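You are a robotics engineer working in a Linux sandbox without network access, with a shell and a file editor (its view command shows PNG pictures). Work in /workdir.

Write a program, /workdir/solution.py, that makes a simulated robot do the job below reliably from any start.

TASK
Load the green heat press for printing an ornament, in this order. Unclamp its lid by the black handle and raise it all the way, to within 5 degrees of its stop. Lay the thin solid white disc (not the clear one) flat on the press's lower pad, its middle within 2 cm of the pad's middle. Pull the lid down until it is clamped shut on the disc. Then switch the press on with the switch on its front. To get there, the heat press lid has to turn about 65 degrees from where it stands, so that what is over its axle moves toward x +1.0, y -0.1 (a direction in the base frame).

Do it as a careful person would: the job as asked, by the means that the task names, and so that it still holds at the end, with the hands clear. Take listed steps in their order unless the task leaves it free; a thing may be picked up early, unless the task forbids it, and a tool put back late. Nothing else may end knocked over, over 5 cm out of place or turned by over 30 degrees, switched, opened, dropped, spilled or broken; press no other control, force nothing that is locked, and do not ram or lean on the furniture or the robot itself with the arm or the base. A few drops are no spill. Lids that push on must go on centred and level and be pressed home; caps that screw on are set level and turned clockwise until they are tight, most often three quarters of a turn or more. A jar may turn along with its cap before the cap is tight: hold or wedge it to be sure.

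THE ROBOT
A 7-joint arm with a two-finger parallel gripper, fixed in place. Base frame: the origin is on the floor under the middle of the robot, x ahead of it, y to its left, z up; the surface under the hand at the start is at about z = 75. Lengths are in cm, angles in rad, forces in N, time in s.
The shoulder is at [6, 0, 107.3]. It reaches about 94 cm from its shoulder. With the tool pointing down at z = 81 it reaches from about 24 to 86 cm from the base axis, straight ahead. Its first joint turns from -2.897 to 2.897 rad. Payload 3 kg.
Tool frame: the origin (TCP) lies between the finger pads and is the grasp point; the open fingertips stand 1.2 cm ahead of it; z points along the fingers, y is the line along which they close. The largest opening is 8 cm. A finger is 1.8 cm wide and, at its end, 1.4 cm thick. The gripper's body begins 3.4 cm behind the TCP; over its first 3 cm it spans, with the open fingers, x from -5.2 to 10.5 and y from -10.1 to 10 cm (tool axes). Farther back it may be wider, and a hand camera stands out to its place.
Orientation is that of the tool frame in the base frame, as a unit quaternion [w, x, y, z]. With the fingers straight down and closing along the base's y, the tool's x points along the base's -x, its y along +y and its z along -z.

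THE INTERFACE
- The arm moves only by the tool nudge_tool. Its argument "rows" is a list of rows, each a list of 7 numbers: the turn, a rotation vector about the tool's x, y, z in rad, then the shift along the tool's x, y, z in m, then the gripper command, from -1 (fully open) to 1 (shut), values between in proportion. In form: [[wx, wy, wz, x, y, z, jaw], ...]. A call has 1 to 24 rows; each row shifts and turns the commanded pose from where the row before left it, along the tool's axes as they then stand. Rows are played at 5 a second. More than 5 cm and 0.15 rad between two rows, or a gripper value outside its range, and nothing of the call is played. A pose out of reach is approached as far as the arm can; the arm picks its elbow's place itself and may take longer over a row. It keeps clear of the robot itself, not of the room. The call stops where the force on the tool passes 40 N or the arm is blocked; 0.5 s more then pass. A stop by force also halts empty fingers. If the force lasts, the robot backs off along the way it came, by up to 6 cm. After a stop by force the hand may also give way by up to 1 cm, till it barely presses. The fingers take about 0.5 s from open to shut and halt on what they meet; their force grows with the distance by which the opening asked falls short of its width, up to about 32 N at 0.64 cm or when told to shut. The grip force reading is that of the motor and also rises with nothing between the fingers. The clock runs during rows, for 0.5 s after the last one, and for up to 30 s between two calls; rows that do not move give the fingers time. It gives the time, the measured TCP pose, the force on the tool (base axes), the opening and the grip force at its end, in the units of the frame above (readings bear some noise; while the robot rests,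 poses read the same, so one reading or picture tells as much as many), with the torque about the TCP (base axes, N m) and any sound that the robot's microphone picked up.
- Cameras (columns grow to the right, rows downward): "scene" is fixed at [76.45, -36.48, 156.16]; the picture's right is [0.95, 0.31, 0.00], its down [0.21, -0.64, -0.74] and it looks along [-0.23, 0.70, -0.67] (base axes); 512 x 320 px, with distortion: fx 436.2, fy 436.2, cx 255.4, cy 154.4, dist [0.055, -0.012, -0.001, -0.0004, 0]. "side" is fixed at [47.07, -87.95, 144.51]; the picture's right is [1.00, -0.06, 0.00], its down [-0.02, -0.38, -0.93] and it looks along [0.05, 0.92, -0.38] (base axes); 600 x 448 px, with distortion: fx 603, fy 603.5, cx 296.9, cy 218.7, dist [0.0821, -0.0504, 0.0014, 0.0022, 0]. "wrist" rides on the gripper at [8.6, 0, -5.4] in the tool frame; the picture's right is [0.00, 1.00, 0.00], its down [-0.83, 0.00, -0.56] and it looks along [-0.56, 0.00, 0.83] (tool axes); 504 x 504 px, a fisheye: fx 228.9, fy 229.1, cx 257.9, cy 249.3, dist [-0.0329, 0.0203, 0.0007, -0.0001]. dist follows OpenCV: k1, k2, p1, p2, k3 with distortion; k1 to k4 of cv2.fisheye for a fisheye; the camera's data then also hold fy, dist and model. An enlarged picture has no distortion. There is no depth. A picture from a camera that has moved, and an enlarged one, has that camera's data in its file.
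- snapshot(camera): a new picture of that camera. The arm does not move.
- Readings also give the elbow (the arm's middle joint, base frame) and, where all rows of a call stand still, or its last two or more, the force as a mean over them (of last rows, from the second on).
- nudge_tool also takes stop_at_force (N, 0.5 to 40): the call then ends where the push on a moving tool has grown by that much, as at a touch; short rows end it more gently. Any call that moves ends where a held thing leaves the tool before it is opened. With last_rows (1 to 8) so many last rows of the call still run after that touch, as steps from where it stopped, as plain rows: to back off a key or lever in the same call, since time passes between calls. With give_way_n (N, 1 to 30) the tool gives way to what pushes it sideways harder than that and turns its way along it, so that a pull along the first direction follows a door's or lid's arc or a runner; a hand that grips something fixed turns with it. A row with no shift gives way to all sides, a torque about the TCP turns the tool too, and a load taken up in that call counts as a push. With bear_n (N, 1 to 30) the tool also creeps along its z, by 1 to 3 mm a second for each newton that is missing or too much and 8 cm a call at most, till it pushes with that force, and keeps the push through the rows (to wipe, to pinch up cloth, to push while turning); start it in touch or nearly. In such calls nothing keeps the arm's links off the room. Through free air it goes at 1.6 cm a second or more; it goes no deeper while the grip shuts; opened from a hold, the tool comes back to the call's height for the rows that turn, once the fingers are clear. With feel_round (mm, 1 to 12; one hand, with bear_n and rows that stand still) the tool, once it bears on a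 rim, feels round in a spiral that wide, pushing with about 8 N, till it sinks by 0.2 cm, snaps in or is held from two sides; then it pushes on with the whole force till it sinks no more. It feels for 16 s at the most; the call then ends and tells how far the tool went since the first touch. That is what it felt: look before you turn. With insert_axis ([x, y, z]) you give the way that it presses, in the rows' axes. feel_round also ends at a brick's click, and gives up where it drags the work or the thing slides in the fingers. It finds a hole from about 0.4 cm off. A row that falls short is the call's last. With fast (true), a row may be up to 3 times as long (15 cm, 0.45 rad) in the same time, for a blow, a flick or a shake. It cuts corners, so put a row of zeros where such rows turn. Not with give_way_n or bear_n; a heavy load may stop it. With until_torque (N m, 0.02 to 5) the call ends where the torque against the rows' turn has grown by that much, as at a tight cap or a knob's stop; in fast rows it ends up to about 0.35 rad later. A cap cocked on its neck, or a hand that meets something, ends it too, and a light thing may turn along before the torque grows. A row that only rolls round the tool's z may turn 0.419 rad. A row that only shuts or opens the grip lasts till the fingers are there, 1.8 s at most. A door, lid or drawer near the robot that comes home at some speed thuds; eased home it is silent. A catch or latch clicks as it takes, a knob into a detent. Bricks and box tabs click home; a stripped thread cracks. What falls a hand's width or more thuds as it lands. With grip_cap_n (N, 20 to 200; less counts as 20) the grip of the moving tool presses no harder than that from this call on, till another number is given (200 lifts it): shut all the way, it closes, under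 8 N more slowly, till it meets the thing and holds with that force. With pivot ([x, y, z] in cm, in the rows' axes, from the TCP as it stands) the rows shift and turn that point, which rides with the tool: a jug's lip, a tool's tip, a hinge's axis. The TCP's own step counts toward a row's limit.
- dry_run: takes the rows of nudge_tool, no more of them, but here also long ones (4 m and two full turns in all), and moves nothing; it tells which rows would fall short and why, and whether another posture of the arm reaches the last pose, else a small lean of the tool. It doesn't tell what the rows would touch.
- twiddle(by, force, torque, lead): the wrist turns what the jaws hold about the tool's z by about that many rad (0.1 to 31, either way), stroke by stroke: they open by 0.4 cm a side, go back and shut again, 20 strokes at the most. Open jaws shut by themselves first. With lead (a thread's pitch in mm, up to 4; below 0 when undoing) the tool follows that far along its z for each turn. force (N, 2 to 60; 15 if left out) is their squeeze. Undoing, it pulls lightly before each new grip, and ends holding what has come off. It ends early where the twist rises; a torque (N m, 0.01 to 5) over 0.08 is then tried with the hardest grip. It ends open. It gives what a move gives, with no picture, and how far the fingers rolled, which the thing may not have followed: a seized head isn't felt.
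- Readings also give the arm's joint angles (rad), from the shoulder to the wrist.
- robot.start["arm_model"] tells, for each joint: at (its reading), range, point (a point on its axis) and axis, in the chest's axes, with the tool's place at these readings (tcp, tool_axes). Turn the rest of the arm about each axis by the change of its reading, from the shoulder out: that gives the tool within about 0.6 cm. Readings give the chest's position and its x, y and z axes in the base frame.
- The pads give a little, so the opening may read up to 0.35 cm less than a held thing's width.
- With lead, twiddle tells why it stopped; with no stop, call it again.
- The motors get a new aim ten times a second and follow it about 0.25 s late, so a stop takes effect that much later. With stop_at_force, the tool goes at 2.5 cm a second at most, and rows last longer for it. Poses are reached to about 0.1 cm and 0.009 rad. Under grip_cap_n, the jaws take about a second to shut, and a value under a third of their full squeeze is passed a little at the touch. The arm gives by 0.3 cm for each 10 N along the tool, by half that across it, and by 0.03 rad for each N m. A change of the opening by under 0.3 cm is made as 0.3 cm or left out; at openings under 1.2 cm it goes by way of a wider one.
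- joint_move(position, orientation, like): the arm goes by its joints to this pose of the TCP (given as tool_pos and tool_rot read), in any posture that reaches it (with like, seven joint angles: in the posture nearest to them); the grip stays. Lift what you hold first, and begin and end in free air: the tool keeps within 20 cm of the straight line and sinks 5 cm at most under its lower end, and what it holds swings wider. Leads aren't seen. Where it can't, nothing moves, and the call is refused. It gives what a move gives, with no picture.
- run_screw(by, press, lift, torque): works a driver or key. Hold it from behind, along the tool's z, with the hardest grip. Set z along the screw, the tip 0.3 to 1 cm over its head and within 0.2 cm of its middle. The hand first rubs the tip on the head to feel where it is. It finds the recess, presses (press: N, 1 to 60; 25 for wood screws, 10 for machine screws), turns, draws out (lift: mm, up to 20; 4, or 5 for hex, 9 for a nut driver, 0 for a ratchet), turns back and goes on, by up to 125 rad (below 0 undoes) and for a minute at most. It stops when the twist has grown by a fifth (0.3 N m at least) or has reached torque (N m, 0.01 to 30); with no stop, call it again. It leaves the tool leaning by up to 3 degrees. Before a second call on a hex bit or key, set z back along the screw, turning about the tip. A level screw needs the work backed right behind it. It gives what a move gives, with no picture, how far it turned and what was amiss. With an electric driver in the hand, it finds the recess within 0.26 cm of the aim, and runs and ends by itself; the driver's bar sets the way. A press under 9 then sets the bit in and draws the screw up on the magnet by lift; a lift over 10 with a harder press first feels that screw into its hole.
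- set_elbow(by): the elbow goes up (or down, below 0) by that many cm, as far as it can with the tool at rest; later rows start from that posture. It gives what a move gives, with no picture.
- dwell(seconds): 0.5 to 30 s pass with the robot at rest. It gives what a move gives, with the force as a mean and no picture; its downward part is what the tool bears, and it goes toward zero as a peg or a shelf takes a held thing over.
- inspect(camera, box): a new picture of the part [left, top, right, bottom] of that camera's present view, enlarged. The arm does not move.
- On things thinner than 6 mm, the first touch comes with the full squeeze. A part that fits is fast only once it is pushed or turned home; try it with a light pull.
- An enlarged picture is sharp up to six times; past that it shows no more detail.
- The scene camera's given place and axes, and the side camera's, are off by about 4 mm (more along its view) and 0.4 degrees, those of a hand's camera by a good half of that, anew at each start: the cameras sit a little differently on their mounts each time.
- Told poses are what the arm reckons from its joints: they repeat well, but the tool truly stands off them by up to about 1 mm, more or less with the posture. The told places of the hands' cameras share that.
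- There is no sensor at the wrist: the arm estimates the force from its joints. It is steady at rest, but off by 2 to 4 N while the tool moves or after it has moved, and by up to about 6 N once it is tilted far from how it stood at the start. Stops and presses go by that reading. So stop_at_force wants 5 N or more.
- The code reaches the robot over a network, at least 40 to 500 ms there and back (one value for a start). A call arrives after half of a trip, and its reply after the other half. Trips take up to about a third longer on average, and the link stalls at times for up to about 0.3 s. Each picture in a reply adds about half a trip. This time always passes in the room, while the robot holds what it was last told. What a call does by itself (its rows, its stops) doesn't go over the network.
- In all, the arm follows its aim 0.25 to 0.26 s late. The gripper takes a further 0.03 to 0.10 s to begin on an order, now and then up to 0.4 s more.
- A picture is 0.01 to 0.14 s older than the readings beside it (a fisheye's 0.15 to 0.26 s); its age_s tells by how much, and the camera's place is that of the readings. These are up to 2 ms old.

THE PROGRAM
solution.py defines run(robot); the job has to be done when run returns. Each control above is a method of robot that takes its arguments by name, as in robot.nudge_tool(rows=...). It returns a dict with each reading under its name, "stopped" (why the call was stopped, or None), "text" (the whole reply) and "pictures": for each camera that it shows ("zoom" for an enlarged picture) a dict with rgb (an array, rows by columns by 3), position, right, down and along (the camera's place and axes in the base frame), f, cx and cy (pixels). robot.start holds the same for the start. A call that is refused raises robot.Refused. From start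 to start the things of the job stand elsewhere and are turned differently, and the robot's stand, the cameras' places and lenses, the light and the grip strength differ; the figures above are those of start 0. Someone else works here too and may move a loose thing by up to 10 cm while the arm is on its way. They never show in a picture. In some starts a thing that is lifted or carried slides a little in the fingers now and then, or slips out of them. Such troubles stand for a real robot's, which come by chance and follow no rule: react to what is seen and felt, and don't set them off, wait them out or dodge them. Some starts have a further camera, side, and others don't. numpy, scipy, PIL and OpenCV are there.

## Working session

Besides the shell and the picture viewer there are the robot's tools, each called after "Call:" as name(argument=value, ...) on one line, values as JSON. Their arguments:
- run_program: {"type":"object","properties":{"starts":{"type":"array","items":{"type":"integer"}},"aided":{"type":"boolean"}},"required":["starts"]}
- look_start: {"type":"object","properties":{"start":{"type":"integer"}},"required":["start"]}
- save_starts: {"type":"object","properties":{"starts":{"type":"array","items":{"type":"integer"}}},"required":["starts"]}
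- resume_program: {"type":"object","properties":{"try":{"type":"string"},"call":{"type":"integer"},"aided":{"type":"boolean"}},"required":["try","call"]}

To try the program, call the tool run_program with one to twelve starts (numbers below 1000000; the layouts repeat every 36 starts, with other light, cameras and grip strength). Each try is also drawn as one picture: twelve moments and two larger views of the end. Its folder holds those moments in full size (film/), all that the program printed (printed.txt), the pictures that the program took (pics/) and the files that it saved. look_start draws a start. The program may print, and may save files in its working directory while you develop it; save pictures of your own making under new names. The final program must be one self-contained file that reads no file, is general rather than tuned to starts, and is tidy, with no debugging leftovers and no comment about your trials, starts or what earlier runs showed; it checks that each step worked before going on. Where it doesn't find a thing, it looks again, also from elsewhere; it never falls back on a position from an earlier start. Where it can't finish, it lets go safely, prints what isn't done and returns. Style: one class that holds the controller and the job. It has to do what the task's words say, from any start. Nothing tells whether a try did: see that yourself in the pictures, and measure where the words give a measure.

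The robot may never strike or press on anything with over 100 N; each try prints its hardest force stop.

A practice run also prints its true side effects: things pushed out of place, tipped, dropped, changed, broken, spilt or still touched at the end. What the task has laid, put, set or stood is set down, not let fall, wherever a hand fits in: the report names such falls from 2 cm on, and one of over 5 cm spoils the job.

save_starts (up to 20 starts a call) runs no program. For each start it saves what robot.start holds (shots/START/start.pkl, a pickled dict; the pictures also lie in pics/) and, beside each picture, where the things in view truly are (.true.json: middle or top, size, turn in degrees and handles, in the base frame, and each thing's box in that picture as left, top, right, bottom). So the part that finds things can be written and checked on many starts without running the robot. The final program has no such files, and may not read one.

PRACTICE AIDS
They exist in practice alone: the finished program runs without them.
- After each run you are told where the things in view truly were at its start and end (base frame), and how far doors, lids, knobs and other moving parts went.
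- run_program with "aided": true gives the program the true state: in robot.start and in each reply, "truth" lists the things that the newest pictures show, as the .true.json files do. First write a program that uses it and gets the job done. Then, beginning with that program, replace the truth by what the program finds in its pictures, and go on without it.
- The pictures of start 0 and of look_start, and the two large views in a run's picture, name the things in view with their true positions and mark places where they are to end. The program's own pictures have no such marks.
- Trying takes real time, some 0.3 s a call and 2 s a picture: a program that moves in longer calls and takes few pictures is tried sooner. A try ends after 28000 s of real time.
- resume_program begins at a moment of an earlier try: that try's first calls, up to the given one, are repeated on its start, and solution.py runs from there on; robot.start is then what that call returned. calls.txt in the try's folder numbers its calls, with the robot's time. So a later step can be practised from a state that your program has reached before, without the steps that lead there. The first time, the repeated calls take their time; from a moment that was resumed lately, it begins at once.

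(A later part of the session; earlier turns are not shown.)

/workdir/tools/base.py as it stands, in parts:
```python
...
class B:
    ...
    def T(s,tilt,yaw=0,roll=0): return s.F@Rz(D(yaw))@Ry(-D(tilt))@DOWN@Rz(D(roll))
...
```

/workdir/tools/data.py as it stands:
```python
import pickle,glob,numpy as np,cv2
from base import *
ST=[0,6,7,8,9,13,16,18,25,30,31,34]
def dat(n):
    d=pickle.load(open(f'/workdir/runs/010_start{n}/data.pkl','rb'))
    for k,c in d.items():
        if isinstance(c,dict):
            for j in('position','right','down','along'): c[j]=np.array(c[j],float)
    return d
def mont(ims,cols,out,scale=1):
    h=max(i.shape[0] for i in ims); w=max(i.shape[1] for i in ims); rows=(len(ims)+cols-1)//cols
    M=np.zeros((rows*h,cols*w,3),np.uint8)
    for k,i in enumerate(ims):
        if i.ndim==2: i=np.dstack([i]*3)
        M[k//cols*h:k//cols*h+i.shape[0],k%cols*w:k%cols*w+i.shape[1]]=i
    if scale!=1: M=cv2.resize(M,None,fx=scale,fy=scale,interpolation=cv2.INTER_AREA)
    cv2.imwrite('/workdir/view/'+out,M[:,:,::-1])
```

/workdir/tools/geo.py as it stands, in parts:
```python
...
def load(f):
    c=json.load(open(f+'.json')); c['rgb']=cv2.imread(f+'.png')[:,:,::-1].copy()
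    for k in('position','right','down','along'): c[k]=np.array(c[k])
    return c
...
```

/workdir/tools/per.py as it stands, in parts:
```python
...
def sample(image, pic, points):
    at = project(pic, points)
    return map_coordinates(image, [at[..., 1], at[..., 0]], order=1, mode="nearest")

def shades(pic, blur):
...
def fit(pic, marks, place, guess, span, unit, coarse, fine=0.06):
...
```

View /workdir/view/ring.png

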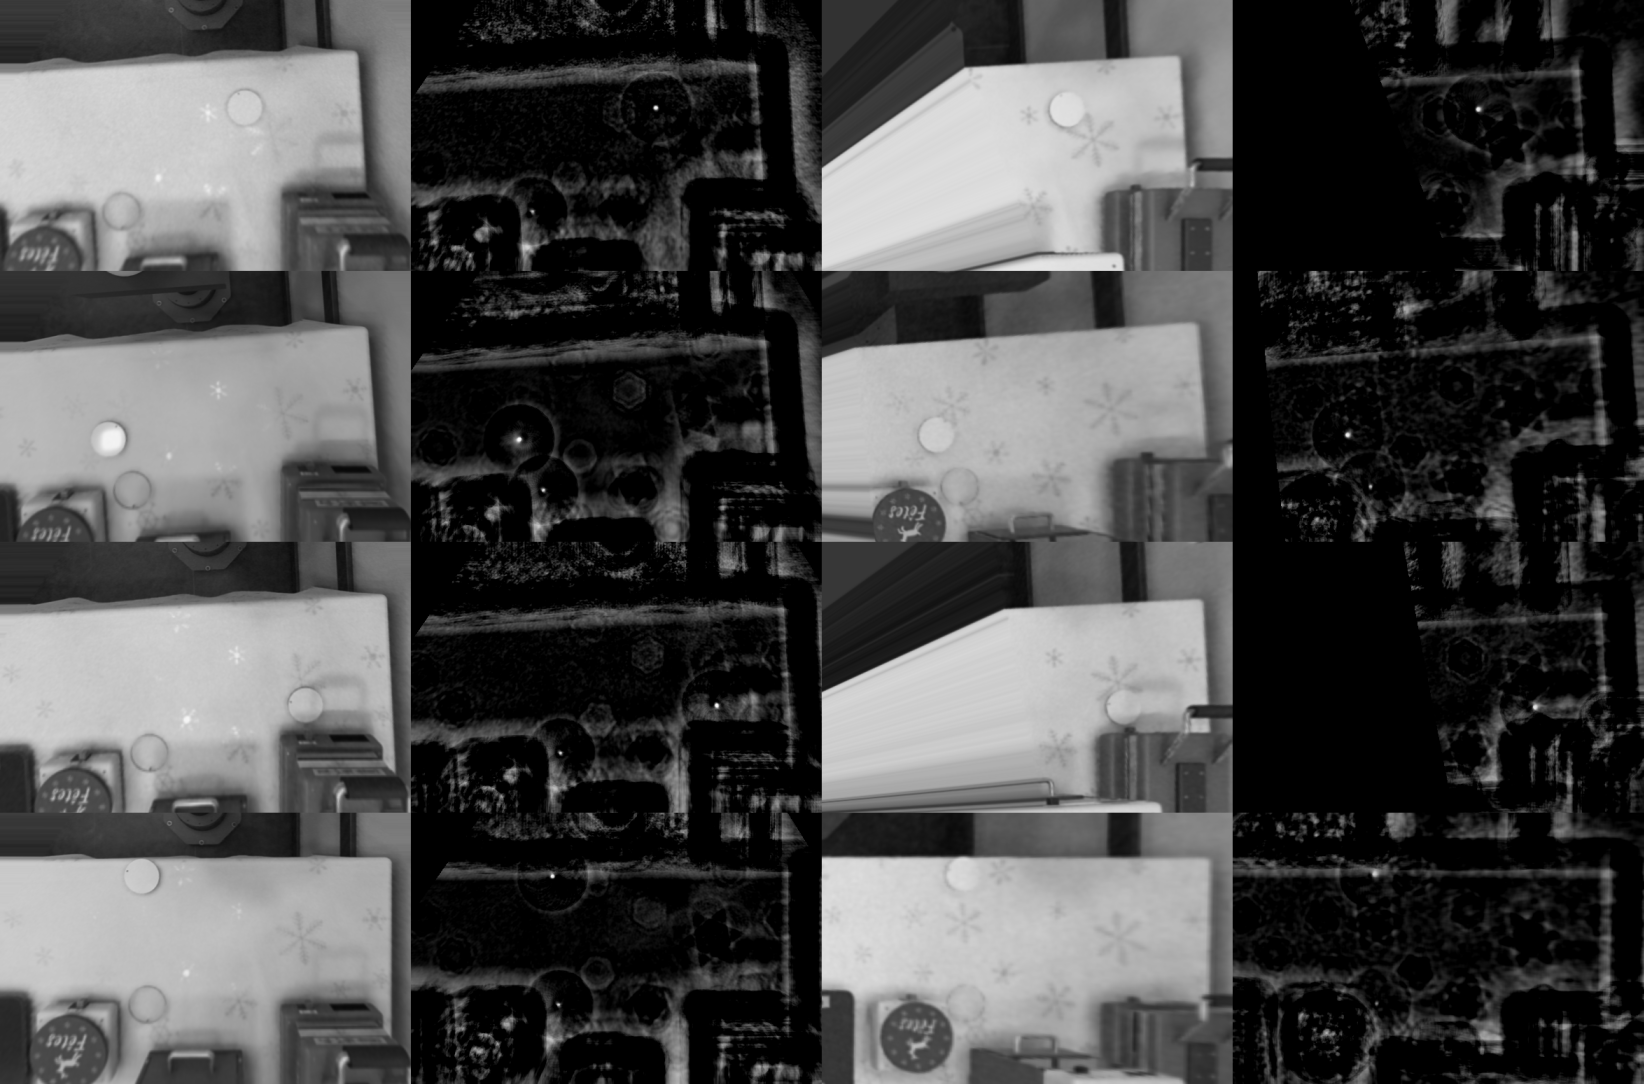

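```bash
cd /workdir; export PYTHONPATH=$PYTHONPATH:tools; cat >> tools/per.py <<'E'
def circle(count, start=0.0, half=180.0):
    angles = np.radians(start + np.linspace(-half, half, count, endpoint=False) + half / count)
    return np.stack([np.cos(angles), np.sin(angles), 0 * angles], -1)

def disc_candidates(pic, centre, extent, height, count):
    step = 0.15
    offsets = np.arange(-extent, extent, step)
    x, y = np.meshgrid(centre[0] + offsets, centre[1] + offsets)
    points = np.stack([x, y, np.full_like(x, height)], -1)
    light = sample(shades(pic, 0.1 * pic["f"] / np.linalg.norm(points.mean((0,1)) - pic["position"]))["light"], pic, points)
    def shifted(by):
        return cv2.warpAffine(light, np.float32([[1, 0, -by[0] / step], [0, 1, -by[1] / step]]), light.shape, borderMode=cv2.BORDER_REPLICATE)
    score = np.mean([np.tanh((shifted(3.35 * way) - shifted(3.9 * way)) / 0.05) for way in circle(32)], 0)
    score -= 0.7 * np.maximum(cv2.GaussianBlur(score, (0, 0), 1.5 / step), 0)
    found = []
    for _ in range(count):
        at = np.unravel_index(score.argmax(), score.shape)
        found.append((points[at], score[at]))
        score[np.linalg.norm(points - points[at], axis=-1) < 3] = -1
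    return found

def disc_fit(pic, guess):
    view = pic["position"] - guess
    ways = circle(60, np.degrees(np.arctan2(view[1], view[0])), 95)
    def place(g, points):
        return np.concatenate([g[:, None, :2] + points[:, :2] * g[:, None, 2:] / 3.68, np.broadcast_to(points[:, 2:], (len(g), len(points), 1))], -1)
    best, score = fit(pic, [("light", 0.4, 3.68 * ways + [0, 0, guess[2]], -ways)], place, [*guess[:2], 3.68], [.7, .7, .3], [1, 1, 1], 0.12, 0.05)
    centre = np.array([*best[:2], guess[2]])
    images = shades(pic, 0.8); near = ways[15:45]
    rim, top = centre + (best[2] + .06) * near - [0, 0, .12], centre + 3.3 * near
    brown, dark = (np.median(sample(images[k], pic, rim) - sample(images[k], pic, top)) for k in ("brown", "dark"))
    return centre, best[2], score, brown, dark
E
cat > /tmp/t6.py <<'E'
from data import *
import per,time
off=pickle.load(open('/tmp/off2.pkl','rb'))
for n in ST:
    d=dat(n)
    for k in('survey','high','low'):
        c=dict(d[k]); c['position']=c['position']+c['R']@off[n]; t=np.array(c['disc']); o=f'{n} {k}'
        for p,s in per.disc_candidates(c,t,25,75.3,3):
            o+=f' |{s:.2f}'
            if s<.45: continue
            ctr,r,sc,br,dk=per.disc_fit(c,p); e=(c['R'].T@(ctr-t))[:2]
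            o+=f' {e.round(2) if np.linalg.norm(e)<1 else e.round(0)} r{r:.2f} s{sc:.2f} b{br:.2f} d{dk:.2f}'
        print(o)
E
python /tmp/t6.py
```

```text
0 survey |0.96 [ 0.23 -0.07] r3.71 s0.14 b0.01 d0.15 |0.52 [19. 12.] r4.20 s0.16 b0.00 d0.84 |0.51 [25.  3.] r3.70 s0.09 b0.00 d0.08
0 high |0.99 [ 0.2 -0.1] r3.71 s0.61 b0.02 d0.56 |0.57 [18.  3.] r3.86 s0.15 b0.00 d0.04 |0.44
0 low |0.72 [ 0.2  -0.11] r3.68 s0.87 b0.14 d1.03 |0.48 [-24.  11.] r3.49 s0.17 b0.02 d0.06 |0.42
6 survey |0.91 [ 0.34 -0.29] r3.71 s0.15 b0.01 d0.20 |0.76 [-13. -10.] r3.38 s0.04 b0.00 d0.04 |0.62 [-15. -21.] r4.29 s0.15 b-0.00 d0.35
6 high |0.99 [-0.06 -0.09] r3.74 s0.55 b0.03 d0.52 |0.93 [-13. -10.] r3.80 s0.21 b0.00 d0.30 |0.51 [-21. -25.] r3.73 s0.20 b0.01 d0.32
6 low |0.80 [ 3. -3.] r3.71 s0.85 b0.17 d1.04 |0.58 [-10. -15.] r4.15 s0.18 b0.02 d0.13 |0.48 [-17. -15.] r3.10 s0.11 b-0.01 d0.02
7 survey |0.98 [ 0.19 -0.08] r3.71 s0.30 b0.01 d0.22 |0.60 [-24. -15.] r3.73 s0.09 b-0.00 d0.14 |0.58 [12. 13.] r4.11 s0.04 b-0.00 d0.04
7 high |0.99 [-0.11 -0.1 ] r3.74 s0.82 b0.04 d0.73 |0.74 [-24. -15.] r3.35 s0.31 b-0.00 d0.22 |0.58 [18.  6.] r3.88 s0.15 b0.00 d0.02
7 low |0.59 [0.04 0.94] r3.77 s0.70 b0.24 d1.32 |0.48 [-24.  -8.] r3.83 s0.30 b-0.03 d0.71 |0.40
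8 survey |0.88 [-11.   5.] r3.71 s0.09 b0.00 d0.14 |0.84 [-0.11  0.06] r3.70 s0.30 b0.02 d0.43 |0.64 [-21.  -8.] r4.01 s0.11 b-0.03 d0.30
8 high |0.97 [-0.09 -0.06] r3.71 s0.78 b0.04 d0.64 |0.93 [-11.   5.] r3.85 s0.38 b-0.00 d0.37 |0.60 [-15.  -5.] r3.85 s0.26 b0.01 d0.36
8 low |0.82 [-12.  -2.] r3.73 s0.40 b-0.02 d0.64 |0.60 [-0.18 -0.77] r3.71 s0.70 b0.22 d1.17 |0.54 [-23. -14.] r3.85 s0.23 b0.00 d0.09
9 survey |0.89 [ 0.28 -0.26] r3.68 s0.24 b0.02 d0.27 |0.67 [-20.   8.] r3.74 s0.09 b-0.07 d0.23 |0.56 [-21.  13.] r4.19 s0.07 b0.01 d0.22
9 high |0.87 [-0.05  0.13] r3.74 s0.80 b0.04 d0.67 |0.56 [0. 8.] r4.17 s0.05 b0.01 d0.08 |0.54 [-14.   2.] r3.44 s0.17 b-0.04 d0.29
9 low |0.53 [10. -2.] r3.36 s0.08 b0.01 d0.08 |0.48 [-12.   8.] r3.16 s0.28 b0.00 d0.01 |0.43
13 survey |0.94 [-0.11 -0.16] r3.76 s0.12 b0.02 d0.15 |0.53 [24. -2.] r3.89 s0.05 b0.01 d0.04 |0.50 [-24.   6.] r4.20 s0.07 b-0.15 d0.23
13 high |0.91 [ 0.04 -0.06] r3.71 s0.54 b0.03 d0.46 |0.48 [20.  2.] r3.57 s0.14 b0.01 d0.10 |0.47 [-24.   4.] r3.20 s0.11 b-0.03 d0.07
13 low |0.78 [ 0.06 -0.01] r3.69 s0.83 b0.15 d0.96 |0.57 [-21.   8.] r3.28 s0.32 b0.01 d0.04 |0.41
16 survey |0.95 [-0.01  0.09] r3.70 s0.16 b0.01 d0.23 |0.78 [-22.  -3.] r3.55 s0.05 b0.00 d0.07 |0.49 [24.  2.] r3.59 s0.11 b-0.00 d0.01
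16 high |0.96 [-0.06 -0.01] r3.73 s0.38 b0.02 d0.35 |0.90 [-22.  -3.] r3.69 s0.12 b0.01 d0.21 |0.61 [19.  7.] r3.54 s0.07 b-0.00 d0.06
16 low |0.75 [-22.  -3.] r3.77 s0.34 b0.00 d0.81 |0.66 [0.01 0.  ] r3.71 s0.87 b0.16 d1.07 |0.48 [-1.  8.] r3.85 s0.06 b0.02 d0.15
18 survey |0.83 [-0.05 -0.05] r3.73 s0.10 b0.00 d0.15 |0.64 [-20.  11.] r3.82 s0.11 b0.00 d0.21 |0.61 [-21.  15.] r4.34 s0.04 b0.04 d0.18
18 high |0.88 [-0.08  0.05] r3.74 s0.54 b0.01 d0.45 |0.62 [-20.  -1.] r3.53 s0.15 b-0.00 d0.06 |0.58 [-11.  -0.] r3.75 s0.17 b0.01 d0.29
18 low |0.50 [ -3. -18.] r3.10 s0.22 b0.00 d0.00 |0.50 [-3.  1.] r3.93 s0.06 b0.00 d0.04 |0.49 [-13.   7.] r3.97 s0.14 b0.04 d0.15
25 survey |0.97 [ 0.03 -0.04] r3.71 s0.25 b0.02 d0.25 |0.79 [-18. -10.] r3.64 s0.07 b0.01 d0.11 |0.46 [-26. -10.] r4.13 s0.05 b0.00 d0.03
25 high |0.99 [-0.15  0.01] r3.74 s0.52 b0.04 d0.45 |0.92 [-18. -10.] r3.79 s0.20 b0.01 d0.29 |0.58 [19.  8.] r4.07 s0.06 b-0.00 d0.04
25 low |0.73 [-18. -10.] r3.83 s0.36 b-0.01 d0.79 |0.73 [0.03 0.01] r3.68 s0.88 b0.21 d1.13 |0.46 [-25. -12.] r3.67 s0.10 b-0.00 d0.32
30 survey |0.93 [ 0.05 -0.04] r3.73 s0.09 b0.01 d0.13 |0.68 [-12. -21.] r3.41 s0.04 b0.00 d0.04 |0.53 [26.  6.] r4.04 s0.03 b0.00 d0.03
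30 high |0.97 [-0.05  0.08] r3.74 s0.56 b0.03 d0.55 |0.73 [-12. -21.] r3.85 s0.26 b0.01 d0.38 |0.51 [-21.  16.] r4.29 s0.19 b-0.14 d0.75
30 low |0.81 [-0.05  0.04] r3.73 s0.86 b0.14 d1.00 |0.54 [-14.  16.] r3.43 s0.13 b0.00 d0.05 |0.48 [-5. 12.] r3.12 s0.16 b0.00 d0.00
31 survey |0.92 [ 0.17 -0.36] r3.77 s0.38 b0.02 d0.34 |0.53 [15. 22.] r3.80 s0.10 b0.00 d0.11 |0.46 [11. 15.] r3.63 s0.29 b0.01 d0.69
31 high |0.93 [ 0.13 -0.13] r3.73 s0.73 b0.05 d0.55 |0.45 |0.43
31 low |0.80 [ 0.09 -0.05] r3.69 s0.89 b0.15 d0.80 |0.48 [-15. -16.] r3.15 s0.31 b-0.00 d0.00 |0.46 [ -8. -14.] r3.32 s0.16 b0.00 d0.01
34 survey |0.92 [0.   0.07] r3.75 s0.21 b0.02 d0.23 |0.65 [-24. -21.] r3.56 s0.05 b0.00 d0.08 |0.55 [17. 15.] r3.38 s0.16 b0.00 d0.24
34 high |0.96 [0.07 0.03] r3.71 s0.64 b0.03 d0.57 |0.56 [21.  1.] r3.58 s0.16 b0.01 d0.07 |0.46 [18.  4.] r4.07 s0.13 b-0.00 d0.02
34 low |0.77 [ 0.06 -0.07] r3.69 s0.87 b0.17 d1.08 |0.52 [-18.  17.] r3.83 s0.09 b-0.01 d0.07 |0.48 [-18.  24.] r3.67 s0.08 b-0.01 d0.00
```

```bash
cd /workdir; ls runs; for r in 005_start1 008_start1 009_start26; do echo "== $r"; sed -n '/^def run/,$p' runs/$r/solution.py; done; cat runs/008_start14/printed.txt | cut -c1-170 | head -60
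```

```text
004_start1
005_start1
006_start12
006_start14
007_start1
007_start14
008_start1
008_start14
008_start44
008_start84
009_start26
009_start35
010_start0
010_start13
010_start16
010_start18
010_start25
010_start30
010_start31
010_start34
010_start6
010_start7
010_start8
010_start9
== 005_start1
def run(robot):
    b=B(robot); b.frame()
    R=b.T(52,0,-90); z=R[:,2]
    b.go(H(b,0)-z*15,R,jaw=J(6)); show(b,'pre')
    b.go(H(b,0),R,step=2); show(b,'at')
    b.grip(1,grip_cap_n=25); show(b,'grip')
    for a in (1,2,3,4,6,9,15,25,35,45,55,60,63,65,66,67):
        b.go(H(b,a),R,step=1); show(b,f'a{a} {b.loc(H(b,a))}',pic=a in(2,6,25,55,63,65,67))
    b.go(H(b,65),R)
    b.grip(J(6)); show(b,'rel',pic=True)
    b.go(H(b,65)-z*12,R); show(b,'back',pic=True)
    b.zoom('side',b.P(0,0,95),90)
    d=np.array(b.truth['white print blank']['centre'])
    R=b.T(4)
    b.path([(b.P(-20,-5,105),R),(d+[0,0,10],R)],jaw=-1); show(b,'above')
    b.go(d+[0,0,2.2],R); show(b,'low')
    b.r.inspect(camera='wrist',box=[110,200,410,400])
    b.go(d+[0,0,.5],R,stop_at_force=5,step=.2); show(b,'touch')
    b.r.inspect(camera='wrist',box=[110,200,410,400])
    b.grip(1,grip_cap_n=20); show(b,'grip')
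    b.go(d+[0,0,4],R,step=1); show(b,'lift')
    b.r.inspect(camera='wrist',box=[110,200,410,400])
    R=b.T(11)
    b.path([(b.P(-18,-5,85),R),(b.P(-15,0,85),R),(b.P(-.5,0,85),R)],step=2); show(b,'over')
    b.zoom('side',b.P(0,0,95),90)
    b.r.inspect(camera='wrist',box=[110,200,410,400])
    b.go(b.P(-.5,0,82),R,stop_at_force=5,step=.3); show(b,'down')
    b.grip(-1); show(b,'rel')
    b.path([(b.P(-1,0,85),R),(b.P(-15,0,92),R)]); show(b,'out',pic=True)
    b.r.inspect(camera='wrist',box=[110,150,410,400]);print(b.truth['white print blank'])
    R=b.T(52,0,-90)
    b.path([(b.P(-20,0,108),b.T(30,0,-45)),(H(b,65)-z*12,R)],jaw=J(6)); show(b,'pre')
    b.go(H(b,65),R,step=2); b.grip(1,grip_cap_n=25); show(b,'grip')
    for a in (55,40,25,15,9,6,4,3,2,1,0,-1):
        b.go(H(b,a),R,step=1); show(b,f'a{a} {b.loc(H(b,a))}',pic=a in(6,4,2,0,-1))
    b.grip(J(6)); show(b,'rel',pic=True)
    b.go(H(b,0)-z*12,R); show(b,'back',pic=True)
    R=b.T(40,-20,160)
    b.path([(b.P(-24,-2,88),b.T(40,-10,-150)),(b.P(-18,-1.4,79),R)],jaw=1); show(b,'sw pre')
    b.go(b.P(-10.9,-1.4,78.1),R,step=.5,stop_at_force=8); show(b,'sw in')
    b.r.snapshot(camera='wrist'); b.zoom('side',b.P(-10,0,83),50)
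    for v in (-2,-2.4,-2.8,-3.2,-3.5,-3.8):
        b.go(b.P(-10.9,v,78.1),R,step=.5); show(b,f'v{v}',pic=True); print(b.truth['heat press switch']['now'])
    b.path([(b.P(-10.9,-2.5,78.1),R),(b.P(-20,-2.5,80),R)]); show(b,'end',pic=True)
== 008_start1
def run(robot):
    b=B(robot); b.frame()
    R=b.T(60,0,-90); z=R[:,2]
    b.path([(b.P(-27,-8,108),b.T(20,0,-60)),(H(b,0)-z*10,R)],jaw=J(6))
    b.go(H(b,0),R,step=2); f0=b.F.T@b.last['wrist_force']
    b.hold=True
    b.grip(1); print('f0',f0,b.last['grasp_force'])
    off=0
    for a in (1,2,2.7,3.4,4,4.6,5.2,6,7):
        off=min(a*.3,1.0)
        b.go(H(b,a)+b.F@[-off,0,0],b.T(60-a,0,-90),step=.5); o=b.last; b.note(robot.snapshot(camera='scene')); t=b.truth
        print(a,b.loc(),'F',b.F.T@o['wrist_force']-f0,'T',(b.F.T@o['ft_torque'])[1].round(2),o['finger_gap'],'lid',t['heat press lid']['now'],b.loc(t['heat press lid']['pivot']),t.get('heat press',{}).get('tilt'),o['stopped'] or '')
        if t['heat press lid']['now']>5.5: break
    b.go(H(b,0),R,step=.5); b.grip(J(6))
== 009_start26
def run(robot):
    b=B(robot); b.frame()
    b.path([(b.P(-27,-8,108),b.T(10,0,0)),(b.P(-24,-5,95),b.T(10,0,0))],jaw=-1); show(b,'look',q=1)
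    R=b.T(34,-25,-8); u,v,z=-12.5,-6.2,77.95
    o=robot.dry_run(rows=b.rows([(b.P(-20,v,82),R),(b.P(u-5,v,z),R),(b.P(u,v,z),R)],-1)); print(o['text'],[k for k in o])
    b.path([(b.P(-20,v,82),R),(b.P(u-5,v,z),R)]); show(b,'sw pre',q=1)
    print('rot err',Rot.from_matrix(R.T@b.R).as_rotvec())
    b.go(b.P(u,v,z),R,step=.5,stop_at_force=8); show(b,'sw in',q=1)
    b.r.inspect(camera='wrist',box=[110,200,410,400]); b.hold=True
    for v in (-6.8,-7.2,-7.6,-7.9,-8.2,-8.5,-8.8,-9):
        b.go(b.P(u,v,z),R,step=.2); b.note(robot.snapshot(camera='wrist')); show(b,f"v{v} {b.truth['heat press switch']['now']}")
    b.r.inspect(camera='wrist',box=[110,200,410,400])
    b.path([(b.P(u,-7.5,z),R),(b.P(-20,-7.5,80),R)]); show(b,'end')
f0 [ 0.34  1.27 -0.3 ] 24.9
1 [-11.56   0.04  90.02] F [  7.61   3.27 -10.4 ] T -0.02 2.39 lid -0.0 [16.  0. 85.] 0 
2 [-11.57   0.02  90.03] F [ 11.32   4.07 -17.6 ] T -0.0 2.39 lid -0.0 [16.  0. 85.] 0 
2.7 [-11.86  -0.    90.21] F [  8.29   2.19 -20.2 ] T -0.09 2.39 lid -0.0 [16.  0. 85.] 0 
3.4 [-11.96  -0.03  90.31] F [  9.42   3.27 -24.  ] T -0.07 2.4 lid 0.0 [16.  0. 85.] 0 
4 [-11.97  -0.06  90.85] F [  2.56  -0.49 -28.6 ] T 0.05 2.39 lid 0.5 [16.1  -0.01 85.  ] 0 
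4.6 [-11.92  -0.07  92.13] F [  3.83  -0.83 -23.1 ] T -0.14 2.38 lid 3.4 [16.  0. 85.] 0 
5.2 [-11.8   -0.07  92.66] F [  5.33  -0.9  -18.3 ] T -0.23 2.38 lid 4.5 [16.  0. 85.] 0 
6 [-11.58  -0.06  93.49] F [  7.09  -0.49 -11.4 ] T -0.07 2.38 lid 6.2 [16.  0. 85.] 0 
```

```bash
cd /workdir; cat runs/005_start1/printed.txt | cut -c1-150 | sed -n '1,62p'
```

```text
pre [-23.38  -0.02  99.18] F [-0.8  2.  -2.4] gap 6.0 0.0 q [ 0.55 -0.03  0.13  2.44 -1.68  0.52  0.59] elb [-61. -27. 139.] lid  []
at [-11.44  -0.01  89.96] F [-1.4  1.6 -2.6] gap 6.0 0.1 q [ 0.47  0.41  0.08  2.08 -1.95  0.47  0.75] elb [-49. -22. 133.] lid  []
grip [-11.52  -0.02  89.88] F [-3.3  0.5 -1. ] gap 2.39 22.4 q [ 0.47  0.41  0.08  2.08 -1.95  0.47  0.75] elb [-49. -22. 133.] lid  ['mean force: [-2
a1 [-11.41   0.    90.48] [-11.52  -0.02  89.88] F [ -4.8   1.1 -13.6] gap 2.39 21.7 q [ 0.47  0.41  0.08  2.08 -1.95  0.47  0.74] elb [-49. -22. 133.
a2 [-11.31   0.    90.96] [-11.24  -0.03  90.9 ] F [ -2.1   2.1 -32.5] gap 2.39 22.1 q [ 0.46  0.39  0.08  2.08 -1.93  0.46  0.72] elb [-50. -23. 133.
a3 [-11.2    0.    91.43] [-11.08  -0.04  91.91] F [ -3.6  -2.5 -29.5] gap 2.39 21.7 q [ 0.47  0.38  0.08  2.09 -1.92  0.47  0.71] elb [-50. -23. 134.
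a4 [-11.08   0.    91.91] [-11.11  -0.03  92.9 ] F [ -3.2  -2.8 -12. ] gap 2.37 22.2 q [ 0.46  0.35  0.07  2.09 -1.9   0.46  0.69] elb [-50. -23. 134.
a6 [-10.83   0.    92.85] [-11.06  -0.01  93.07] F [-13.4  -7.6  -7.7] gap 2.37 21.8 q [ 0.46  0.35  0.07  2.09 -1.87  0.44  0.65] elb [-51. -23. 134.
a9 [-10.38   0.    94.24] [-10.55   0.02  94.45] F [-15.8  -9.4  -3.8] gap 2.39 21.8 q [ 0.45  0.34  0.07  2.08 -1.83  0.43  0.61] elb [-51. -24. 134.
a15 [-9.27  0.   96.95] [-9.33  0.05 97.06] F [-16.5  -8.1  -1.7] gap 2.39 22.5 q [ 0.44  0.31  0.07  2.05 -1.75  0.41  0.51] elb [-51. -24. 135.] lid
a25 [ -6.81   0.   101.15] [ -6.58   0.08 101.2 ] F [-8.9 -3.9 -3.4] gap 2.39 21.8 q [ 0.41  0.3   0.07  1.99 -1.58  0.39  0.3 ] elb [-52. -24. 135.] 
a35 [ -3.66   0.   104.87] [ -3.67   0.1  104.49] F [-6.1 -0.5 -6.6] gap 2.39 22.0 q [ 0.38  0.31  0.09  1.91 -1.42  0.39  0.11] elb [-51. -25. 135.] 
a45 [  0.09   0.   107.98] [  0.14   0.13 107.82] F [-1.9  5.  -8.8] gap 2.39 22.3 q [ 0.34  0.36  0.12  1.79 -1.25  0.39 -0.09] elb [-49. -25. 134.] 
a55 [  4.32   0.   110.39] [  4.28   0.12 110.37] F [-3.4  5.  -8.6] gap 2.39 22.1 q [ 0.29  0.44  0.15  1.63 -1.1   0.42 -0.28] elb [-47. -25. 132.] 
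a60 [  6.58   0.   111.32] [  6.5    0.12 111.38] F [-3.4  7.5 -8.1] gap 2.39 21.8 q [ 0.28  0.49  0.16  1.54 -1.07  0.44 -0.34] elb [-46. -25. 131.] 
a63 [  7.97   0.   111.77] [  7.92   0.13 111.89] F [-5.3 10.  -5.8] gap 2.39 21.2 q [ 0.27  0.53  0.18  1.48 -1.02  0.45 -0.4 ] elb [-45. -24. 130.] 
a65 [  8.91   0.   112.04] [  8.64   0.11 112.11] F [-12.8   8.6  -6.5] gap 2.37 22.7 q [ 0.26  0.56  0.19  1.44 -1.01  0.46 -0.43] elb [-45. -24. 130
a66 [  9.38   0.   112.16] [  9.06   0.1  112.21] F [-21.1   8.4  -6.7] gap 2.37 22.2 q [ 0.26  0.57  0.2   1.41 -0.99  0.49 -0.45] elb [-44. -24. 129
a67 [  9.86   0.   112.27] [  9.8    0.1  112.39] F [-21.6   9.3  -6.2] gap 2.39 22.0 q [ 0.26  0.59  0.2   1.38 -0.98  0.48 -0.47] elb [-44. -24. 129
rel [  8.65   0.07 112.14] F [-1.9  2.1 -3.4] gap 5.98 0.1 q [ 0.27  0.56  0.18  1.44 -1.    0.47 -0.43] elb [-45. -24. 130.] lid 65.0 ['mean force: [
back [  0.73  -0.95 118.12] F [-1.6  1.4 -3. ] gap 5.98 0.1 q [ 0.25  0.26  0.21  1.73 -0.97  0.48 -0.41] elb [-52. -26. 136.] lid 65.0 []
above [-17.81 -29.34  85.12] F [-0.3  1.4 -1.8] gap 7.98 0.1 q [ 0.03  0.23  0.03  2.47 -0.02  0.38  0.07] elb [-52. -31. 136.] lid  []
low [-17.63 -29.46  77.36] F [ 0.9  0.2 -2.5] gap 7.98 0.1 q [ 0.04  0.45  0.01  2.43 -0.04  0.2   0.08] elb [-46. -31. 132.] lid  []
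STOP stopped in row 8: the force on the tool passed its limit at 40 N (the readings are from after the stop); the commanded pose is now the measured o
touch [-17.75 -29.4   76.26] F [-1.   1.4 -2.2] gap 7.98 0.0 q [ 0.04  0.48  0.01  2.42 -0.04  0.17  0.08] elb [-45. -31. 132.] lid  ['stops so far: 1
grip [-17.73 -29.39  76.25] F [-0.9  1.4 -2.2] gap 7.45 21.8 q [ 0.04  0.48  0.01  2.42 -0.04  0.17  0.08] elb [-45. -31. 132.] lid  ['mean force: [-0
lift [-17.73 -29.4   79.12] F [-0.5 -0.4 -3.4] gap 7.45 21.9 q [ 0.04  0.39  0.01  2.44 -0.03  0.23  0.08] elb [-47. -31. 133.] lid  ['stops so far: 1
over [-0.42  0.12 84.89] F [ 0.1  0.7 -2.1] gap 7.45 21.5 q [ 0.48  0.78 -0.03  1.54 -0.11  0.65  0.55] elb [-42. -19. 124.] lid  ['stops so far: 1, t
down [-0.45 -0.05 82.3 ] F [-1.3 -0.4 -0.1] gap 7.43 21.1 q [ 0.48  0.83 -0.03  1.54 -0.11  0.61  0.55] elb [-41. -19. 123.] lid  ['stops so far: 1, t
rel [-0.44 -0.01 82.3 ] F [-1.3  0.1  1.1] gap 7.98 0.0 q [ 0.48  0.83 -0.03  1.54 -0.11  0.61  0.55] elb [-41. -19. 123.] lid  ['mean force: [-1.22, 
out [-15.05  -0.16  91.76] F [ 0.9  0.1 -2.3] gap 8.0 0.0 q [ 0.6   0.32 -0.04  2.12 -0.17  0.54  0.7 ] elb [-52. -22. 135.] lid 65.0 ['stops so far: 
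{'name': 'white print blank', 'centre': [72.7, 31.9, 81.1], 'size': [7.6, 7.6, 0.3], 'yaw': 159.0, 'tilt': 0, 'foot_top_z': [81.0, 81.3]}
pre [ -0.4    0.02 119.41] F [-0.6  0.3 -4.3] gap 6.0 0.2 q [ 0.54  0.22 -0.07  1.74 -0.84  0.48 -0.48] elb [-54. -25. 136.] lid  ['stops so far: 1, t
grip [  8.86   0.03 111.93] F [-6.   1.1 -3.8] gap 2.39 21.7 q [ 0.47  0.55 -0.08  1.45 -0.81  0.39 -0.52] elb [-46. -22. 130.] lid  ['mean force: [-4
a55 [  4.32   0.   110.39] [  4.4   -0.01 110.5 ] F [ 0.6  1.3 -0.9] gap 2.39 21.9 q [ 0.55  0.44 -0.16  1.65 -0.95  0.33 -0.34] elb [-49. -22. 133.] 
a40 [ -1.85   0.   106.51] [ -1.86   0.01 106.71] F [-2.1  1.1  0. ] gap 2.39 22.3 q [ 0.7   0.33 -0.29  1.87 -1.18  0.29 -0.06] elb [-52. -22. 135.] 
a25 [ -6.81   0.   101.15] [ -6.84  -0.01 101.1 ] F [ 0.2  0.5 -1. ] gap 2.39 22.3 q [ 0.79  0.31 -0.35  2.   -1.49  0.29  0.3 ] elb [-53. -22. 135.] 
a15 [-9.27  0.   96.95] [-9.23 -0.01 97.  ] F [0.9 0.5 0.6] gap 2.39 22.2 q [ 0.83  0.33 -0.35  2.05 -1.7   0.31  0.55] elb [-53. -21. 135.] lid  ['st
a9 [-10.38   0.    94.24] [-10.4   -0.01  94.18] F [ 0.7  0.4 -0.6] gap 2.39 22.5 q [ 0.83  0.36 -0.34  2.06 -1.79  0.33  0.66] elb [-53. -20. 134.] l
a6 [-10.83   0.    92.85] [-10.94   0.    92.61] F [-1.2 -1.6 -2.5] gap 2.39 22.0 q [ 0.83  0.39 -0.33  2.07 -1.83  0.33  0.72] elb [-52. -20. 134.] l
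a4 [-11.08   0.    91.91] [-11.34  -0.01  91.17] F [ -5.1  -2.4 -15.5] gap 2.39 22.3 q [ 0.83  0.41 -0.33  2.07 -1.88  0.34  0.78] elb [-52. -19. 133.
a3 [-11.2    0.    91.43] [-11.35  -0.01  91.17] F [ -8.1  -3.  -18.9] gap 2.39 21.5 q [ 0.83  0.41 -0.33  2.07 -1.89  0.34  0.78] elb [-52. -19. 133.
a2 [-11.31   0.    90.96] [-11.34   0.    91.11] F [-11.5  -4.5 -14.7] gap 2.39 22.1 q [ 0.83  0.41 -0.32  2.07 -1.89  0.34  0.79] elb [-52. -19. 133.
a1 [-11.41   0.    90.48] [-11.46   0.    90.39] F [ -8.4  -4.1 -17.6] gap 2.39 22.3 q [ 0.83  0.42 -0.32  2.07 -1.92  0.35  0.82] elb [-52. -19. 133.
a0 [-11.5   0.   90. ] [-11.55   0.    90.09] F [-10.8  -4.1 -17.7] gap 2.39 22.5 q [ 0.83  0.43 -0.32  2.06 -1.92  0.35  0.83] elb [-51. -19. 133.] l
a-1 [-11.58   0.    89.52] [-11.55   0.01  90.01] F [-10.5  -3.9  -6.1] gap 2.39 21.7 q [ 0.83  0.43 -0.31  2.06 -1.93  0.35  0.83] elb [-51. -19. 133
rel [-11.55   0.02  90.  ] F [-0.7  1.4 -2.9] gap 5.98 0.1 q [ 0.83  0.43 -0.31  2.06 -1.93  0.35  0.83] elb [-51. -19. 133.] lid 0.1 ['mean force: [-
back [-20.56   0.15  97.77] F [-0.7  1.1 -4.2] gap 5.98 0.1 q [ 0.92  0.07 -0.28  2.37 -1.74  0.49  0.65] elb [-59. -25. 138.] lid 0.1 ['stops so far:
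sw pre [-17.91  -1.45  79.1 ] F [-1.3  0.8 -0.8] gap 0.0 17.4 q [ 0.87  0.57 -0.26  2.13 -1.45  0.45 -1.12] elb [-50. -15. 130.] lid  ['stops so far: 
STOP stopped in row 3: the force on the tool changed by as much as was asked; the commanded pose now lies on the row's line, as far along as the tool 
sw in [-17.3   -1.38  79.02] F [-0.6  0.8 -2.8] gap 0.0 16.9 q [ 0.86  0.58 -0.27  2.12 -1.46  0.44 -1.11] elb [-50. -15. 129.] lid  ['stops so far: 1
STOP stopped in row 6: the force on the tool passed its limit at 43 N (the readings are from after the stop); the commanded pose is now the measured o
v-2 [-15.94  -1.23  78.87] F [-0.1  1.3 -1.3] gap 0.0 0.0 q [ 0.9   0.62 -0.3   2.08 -1.62  0.44 -0.99] elb [-50. -14. 128.] lid 0.1 ['stops so far: 2
0.0
STOP stopped in row 6: the force on the tool passed its limit at 45 N (the readings are from after the stop); the commanded pose is now the measured o
v-2.4 [-15.03  -1.3   78.7 ] F [-1.3 -0.2 -1.6] gap 0.0 0.0 q [ 0.91  0.64 -0.33  2.06 -1.71  0.45 -0.91] elb [-50. -14. 128.] lid 0.1 ['stops so far:
0.0
STOP stopped in row 5: the force on the tool passed its limit at 46 N (the readings are from after the stop); the commanded pose is now the measured o
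v-2.8 [-14.67  -1.37  78.69] F [-2.4 -0.3 -2.7] gap 0.0 0.0 q [ 0.92  0.65 -0.34  2.05 -1.75  0.46 -0.88] elb [-50. -14. 128.] lid 0.1 ['stops so far:
0.0
STOP stopped in row 5: the force on the tool passed its limit at 46 N (the readings are from after the stop); the commanded pose is now the measured o
v-3.2 [-14.42  -1.46  78.66] F [-0.2  0.6 -2.7] gap 0.0 0.1 q [ 0.93  0.65 -0.35  2.05 -1.79  0.47 -0.85] elb [-50. -13. 128.] lid 0.1 ['stops so far:
```

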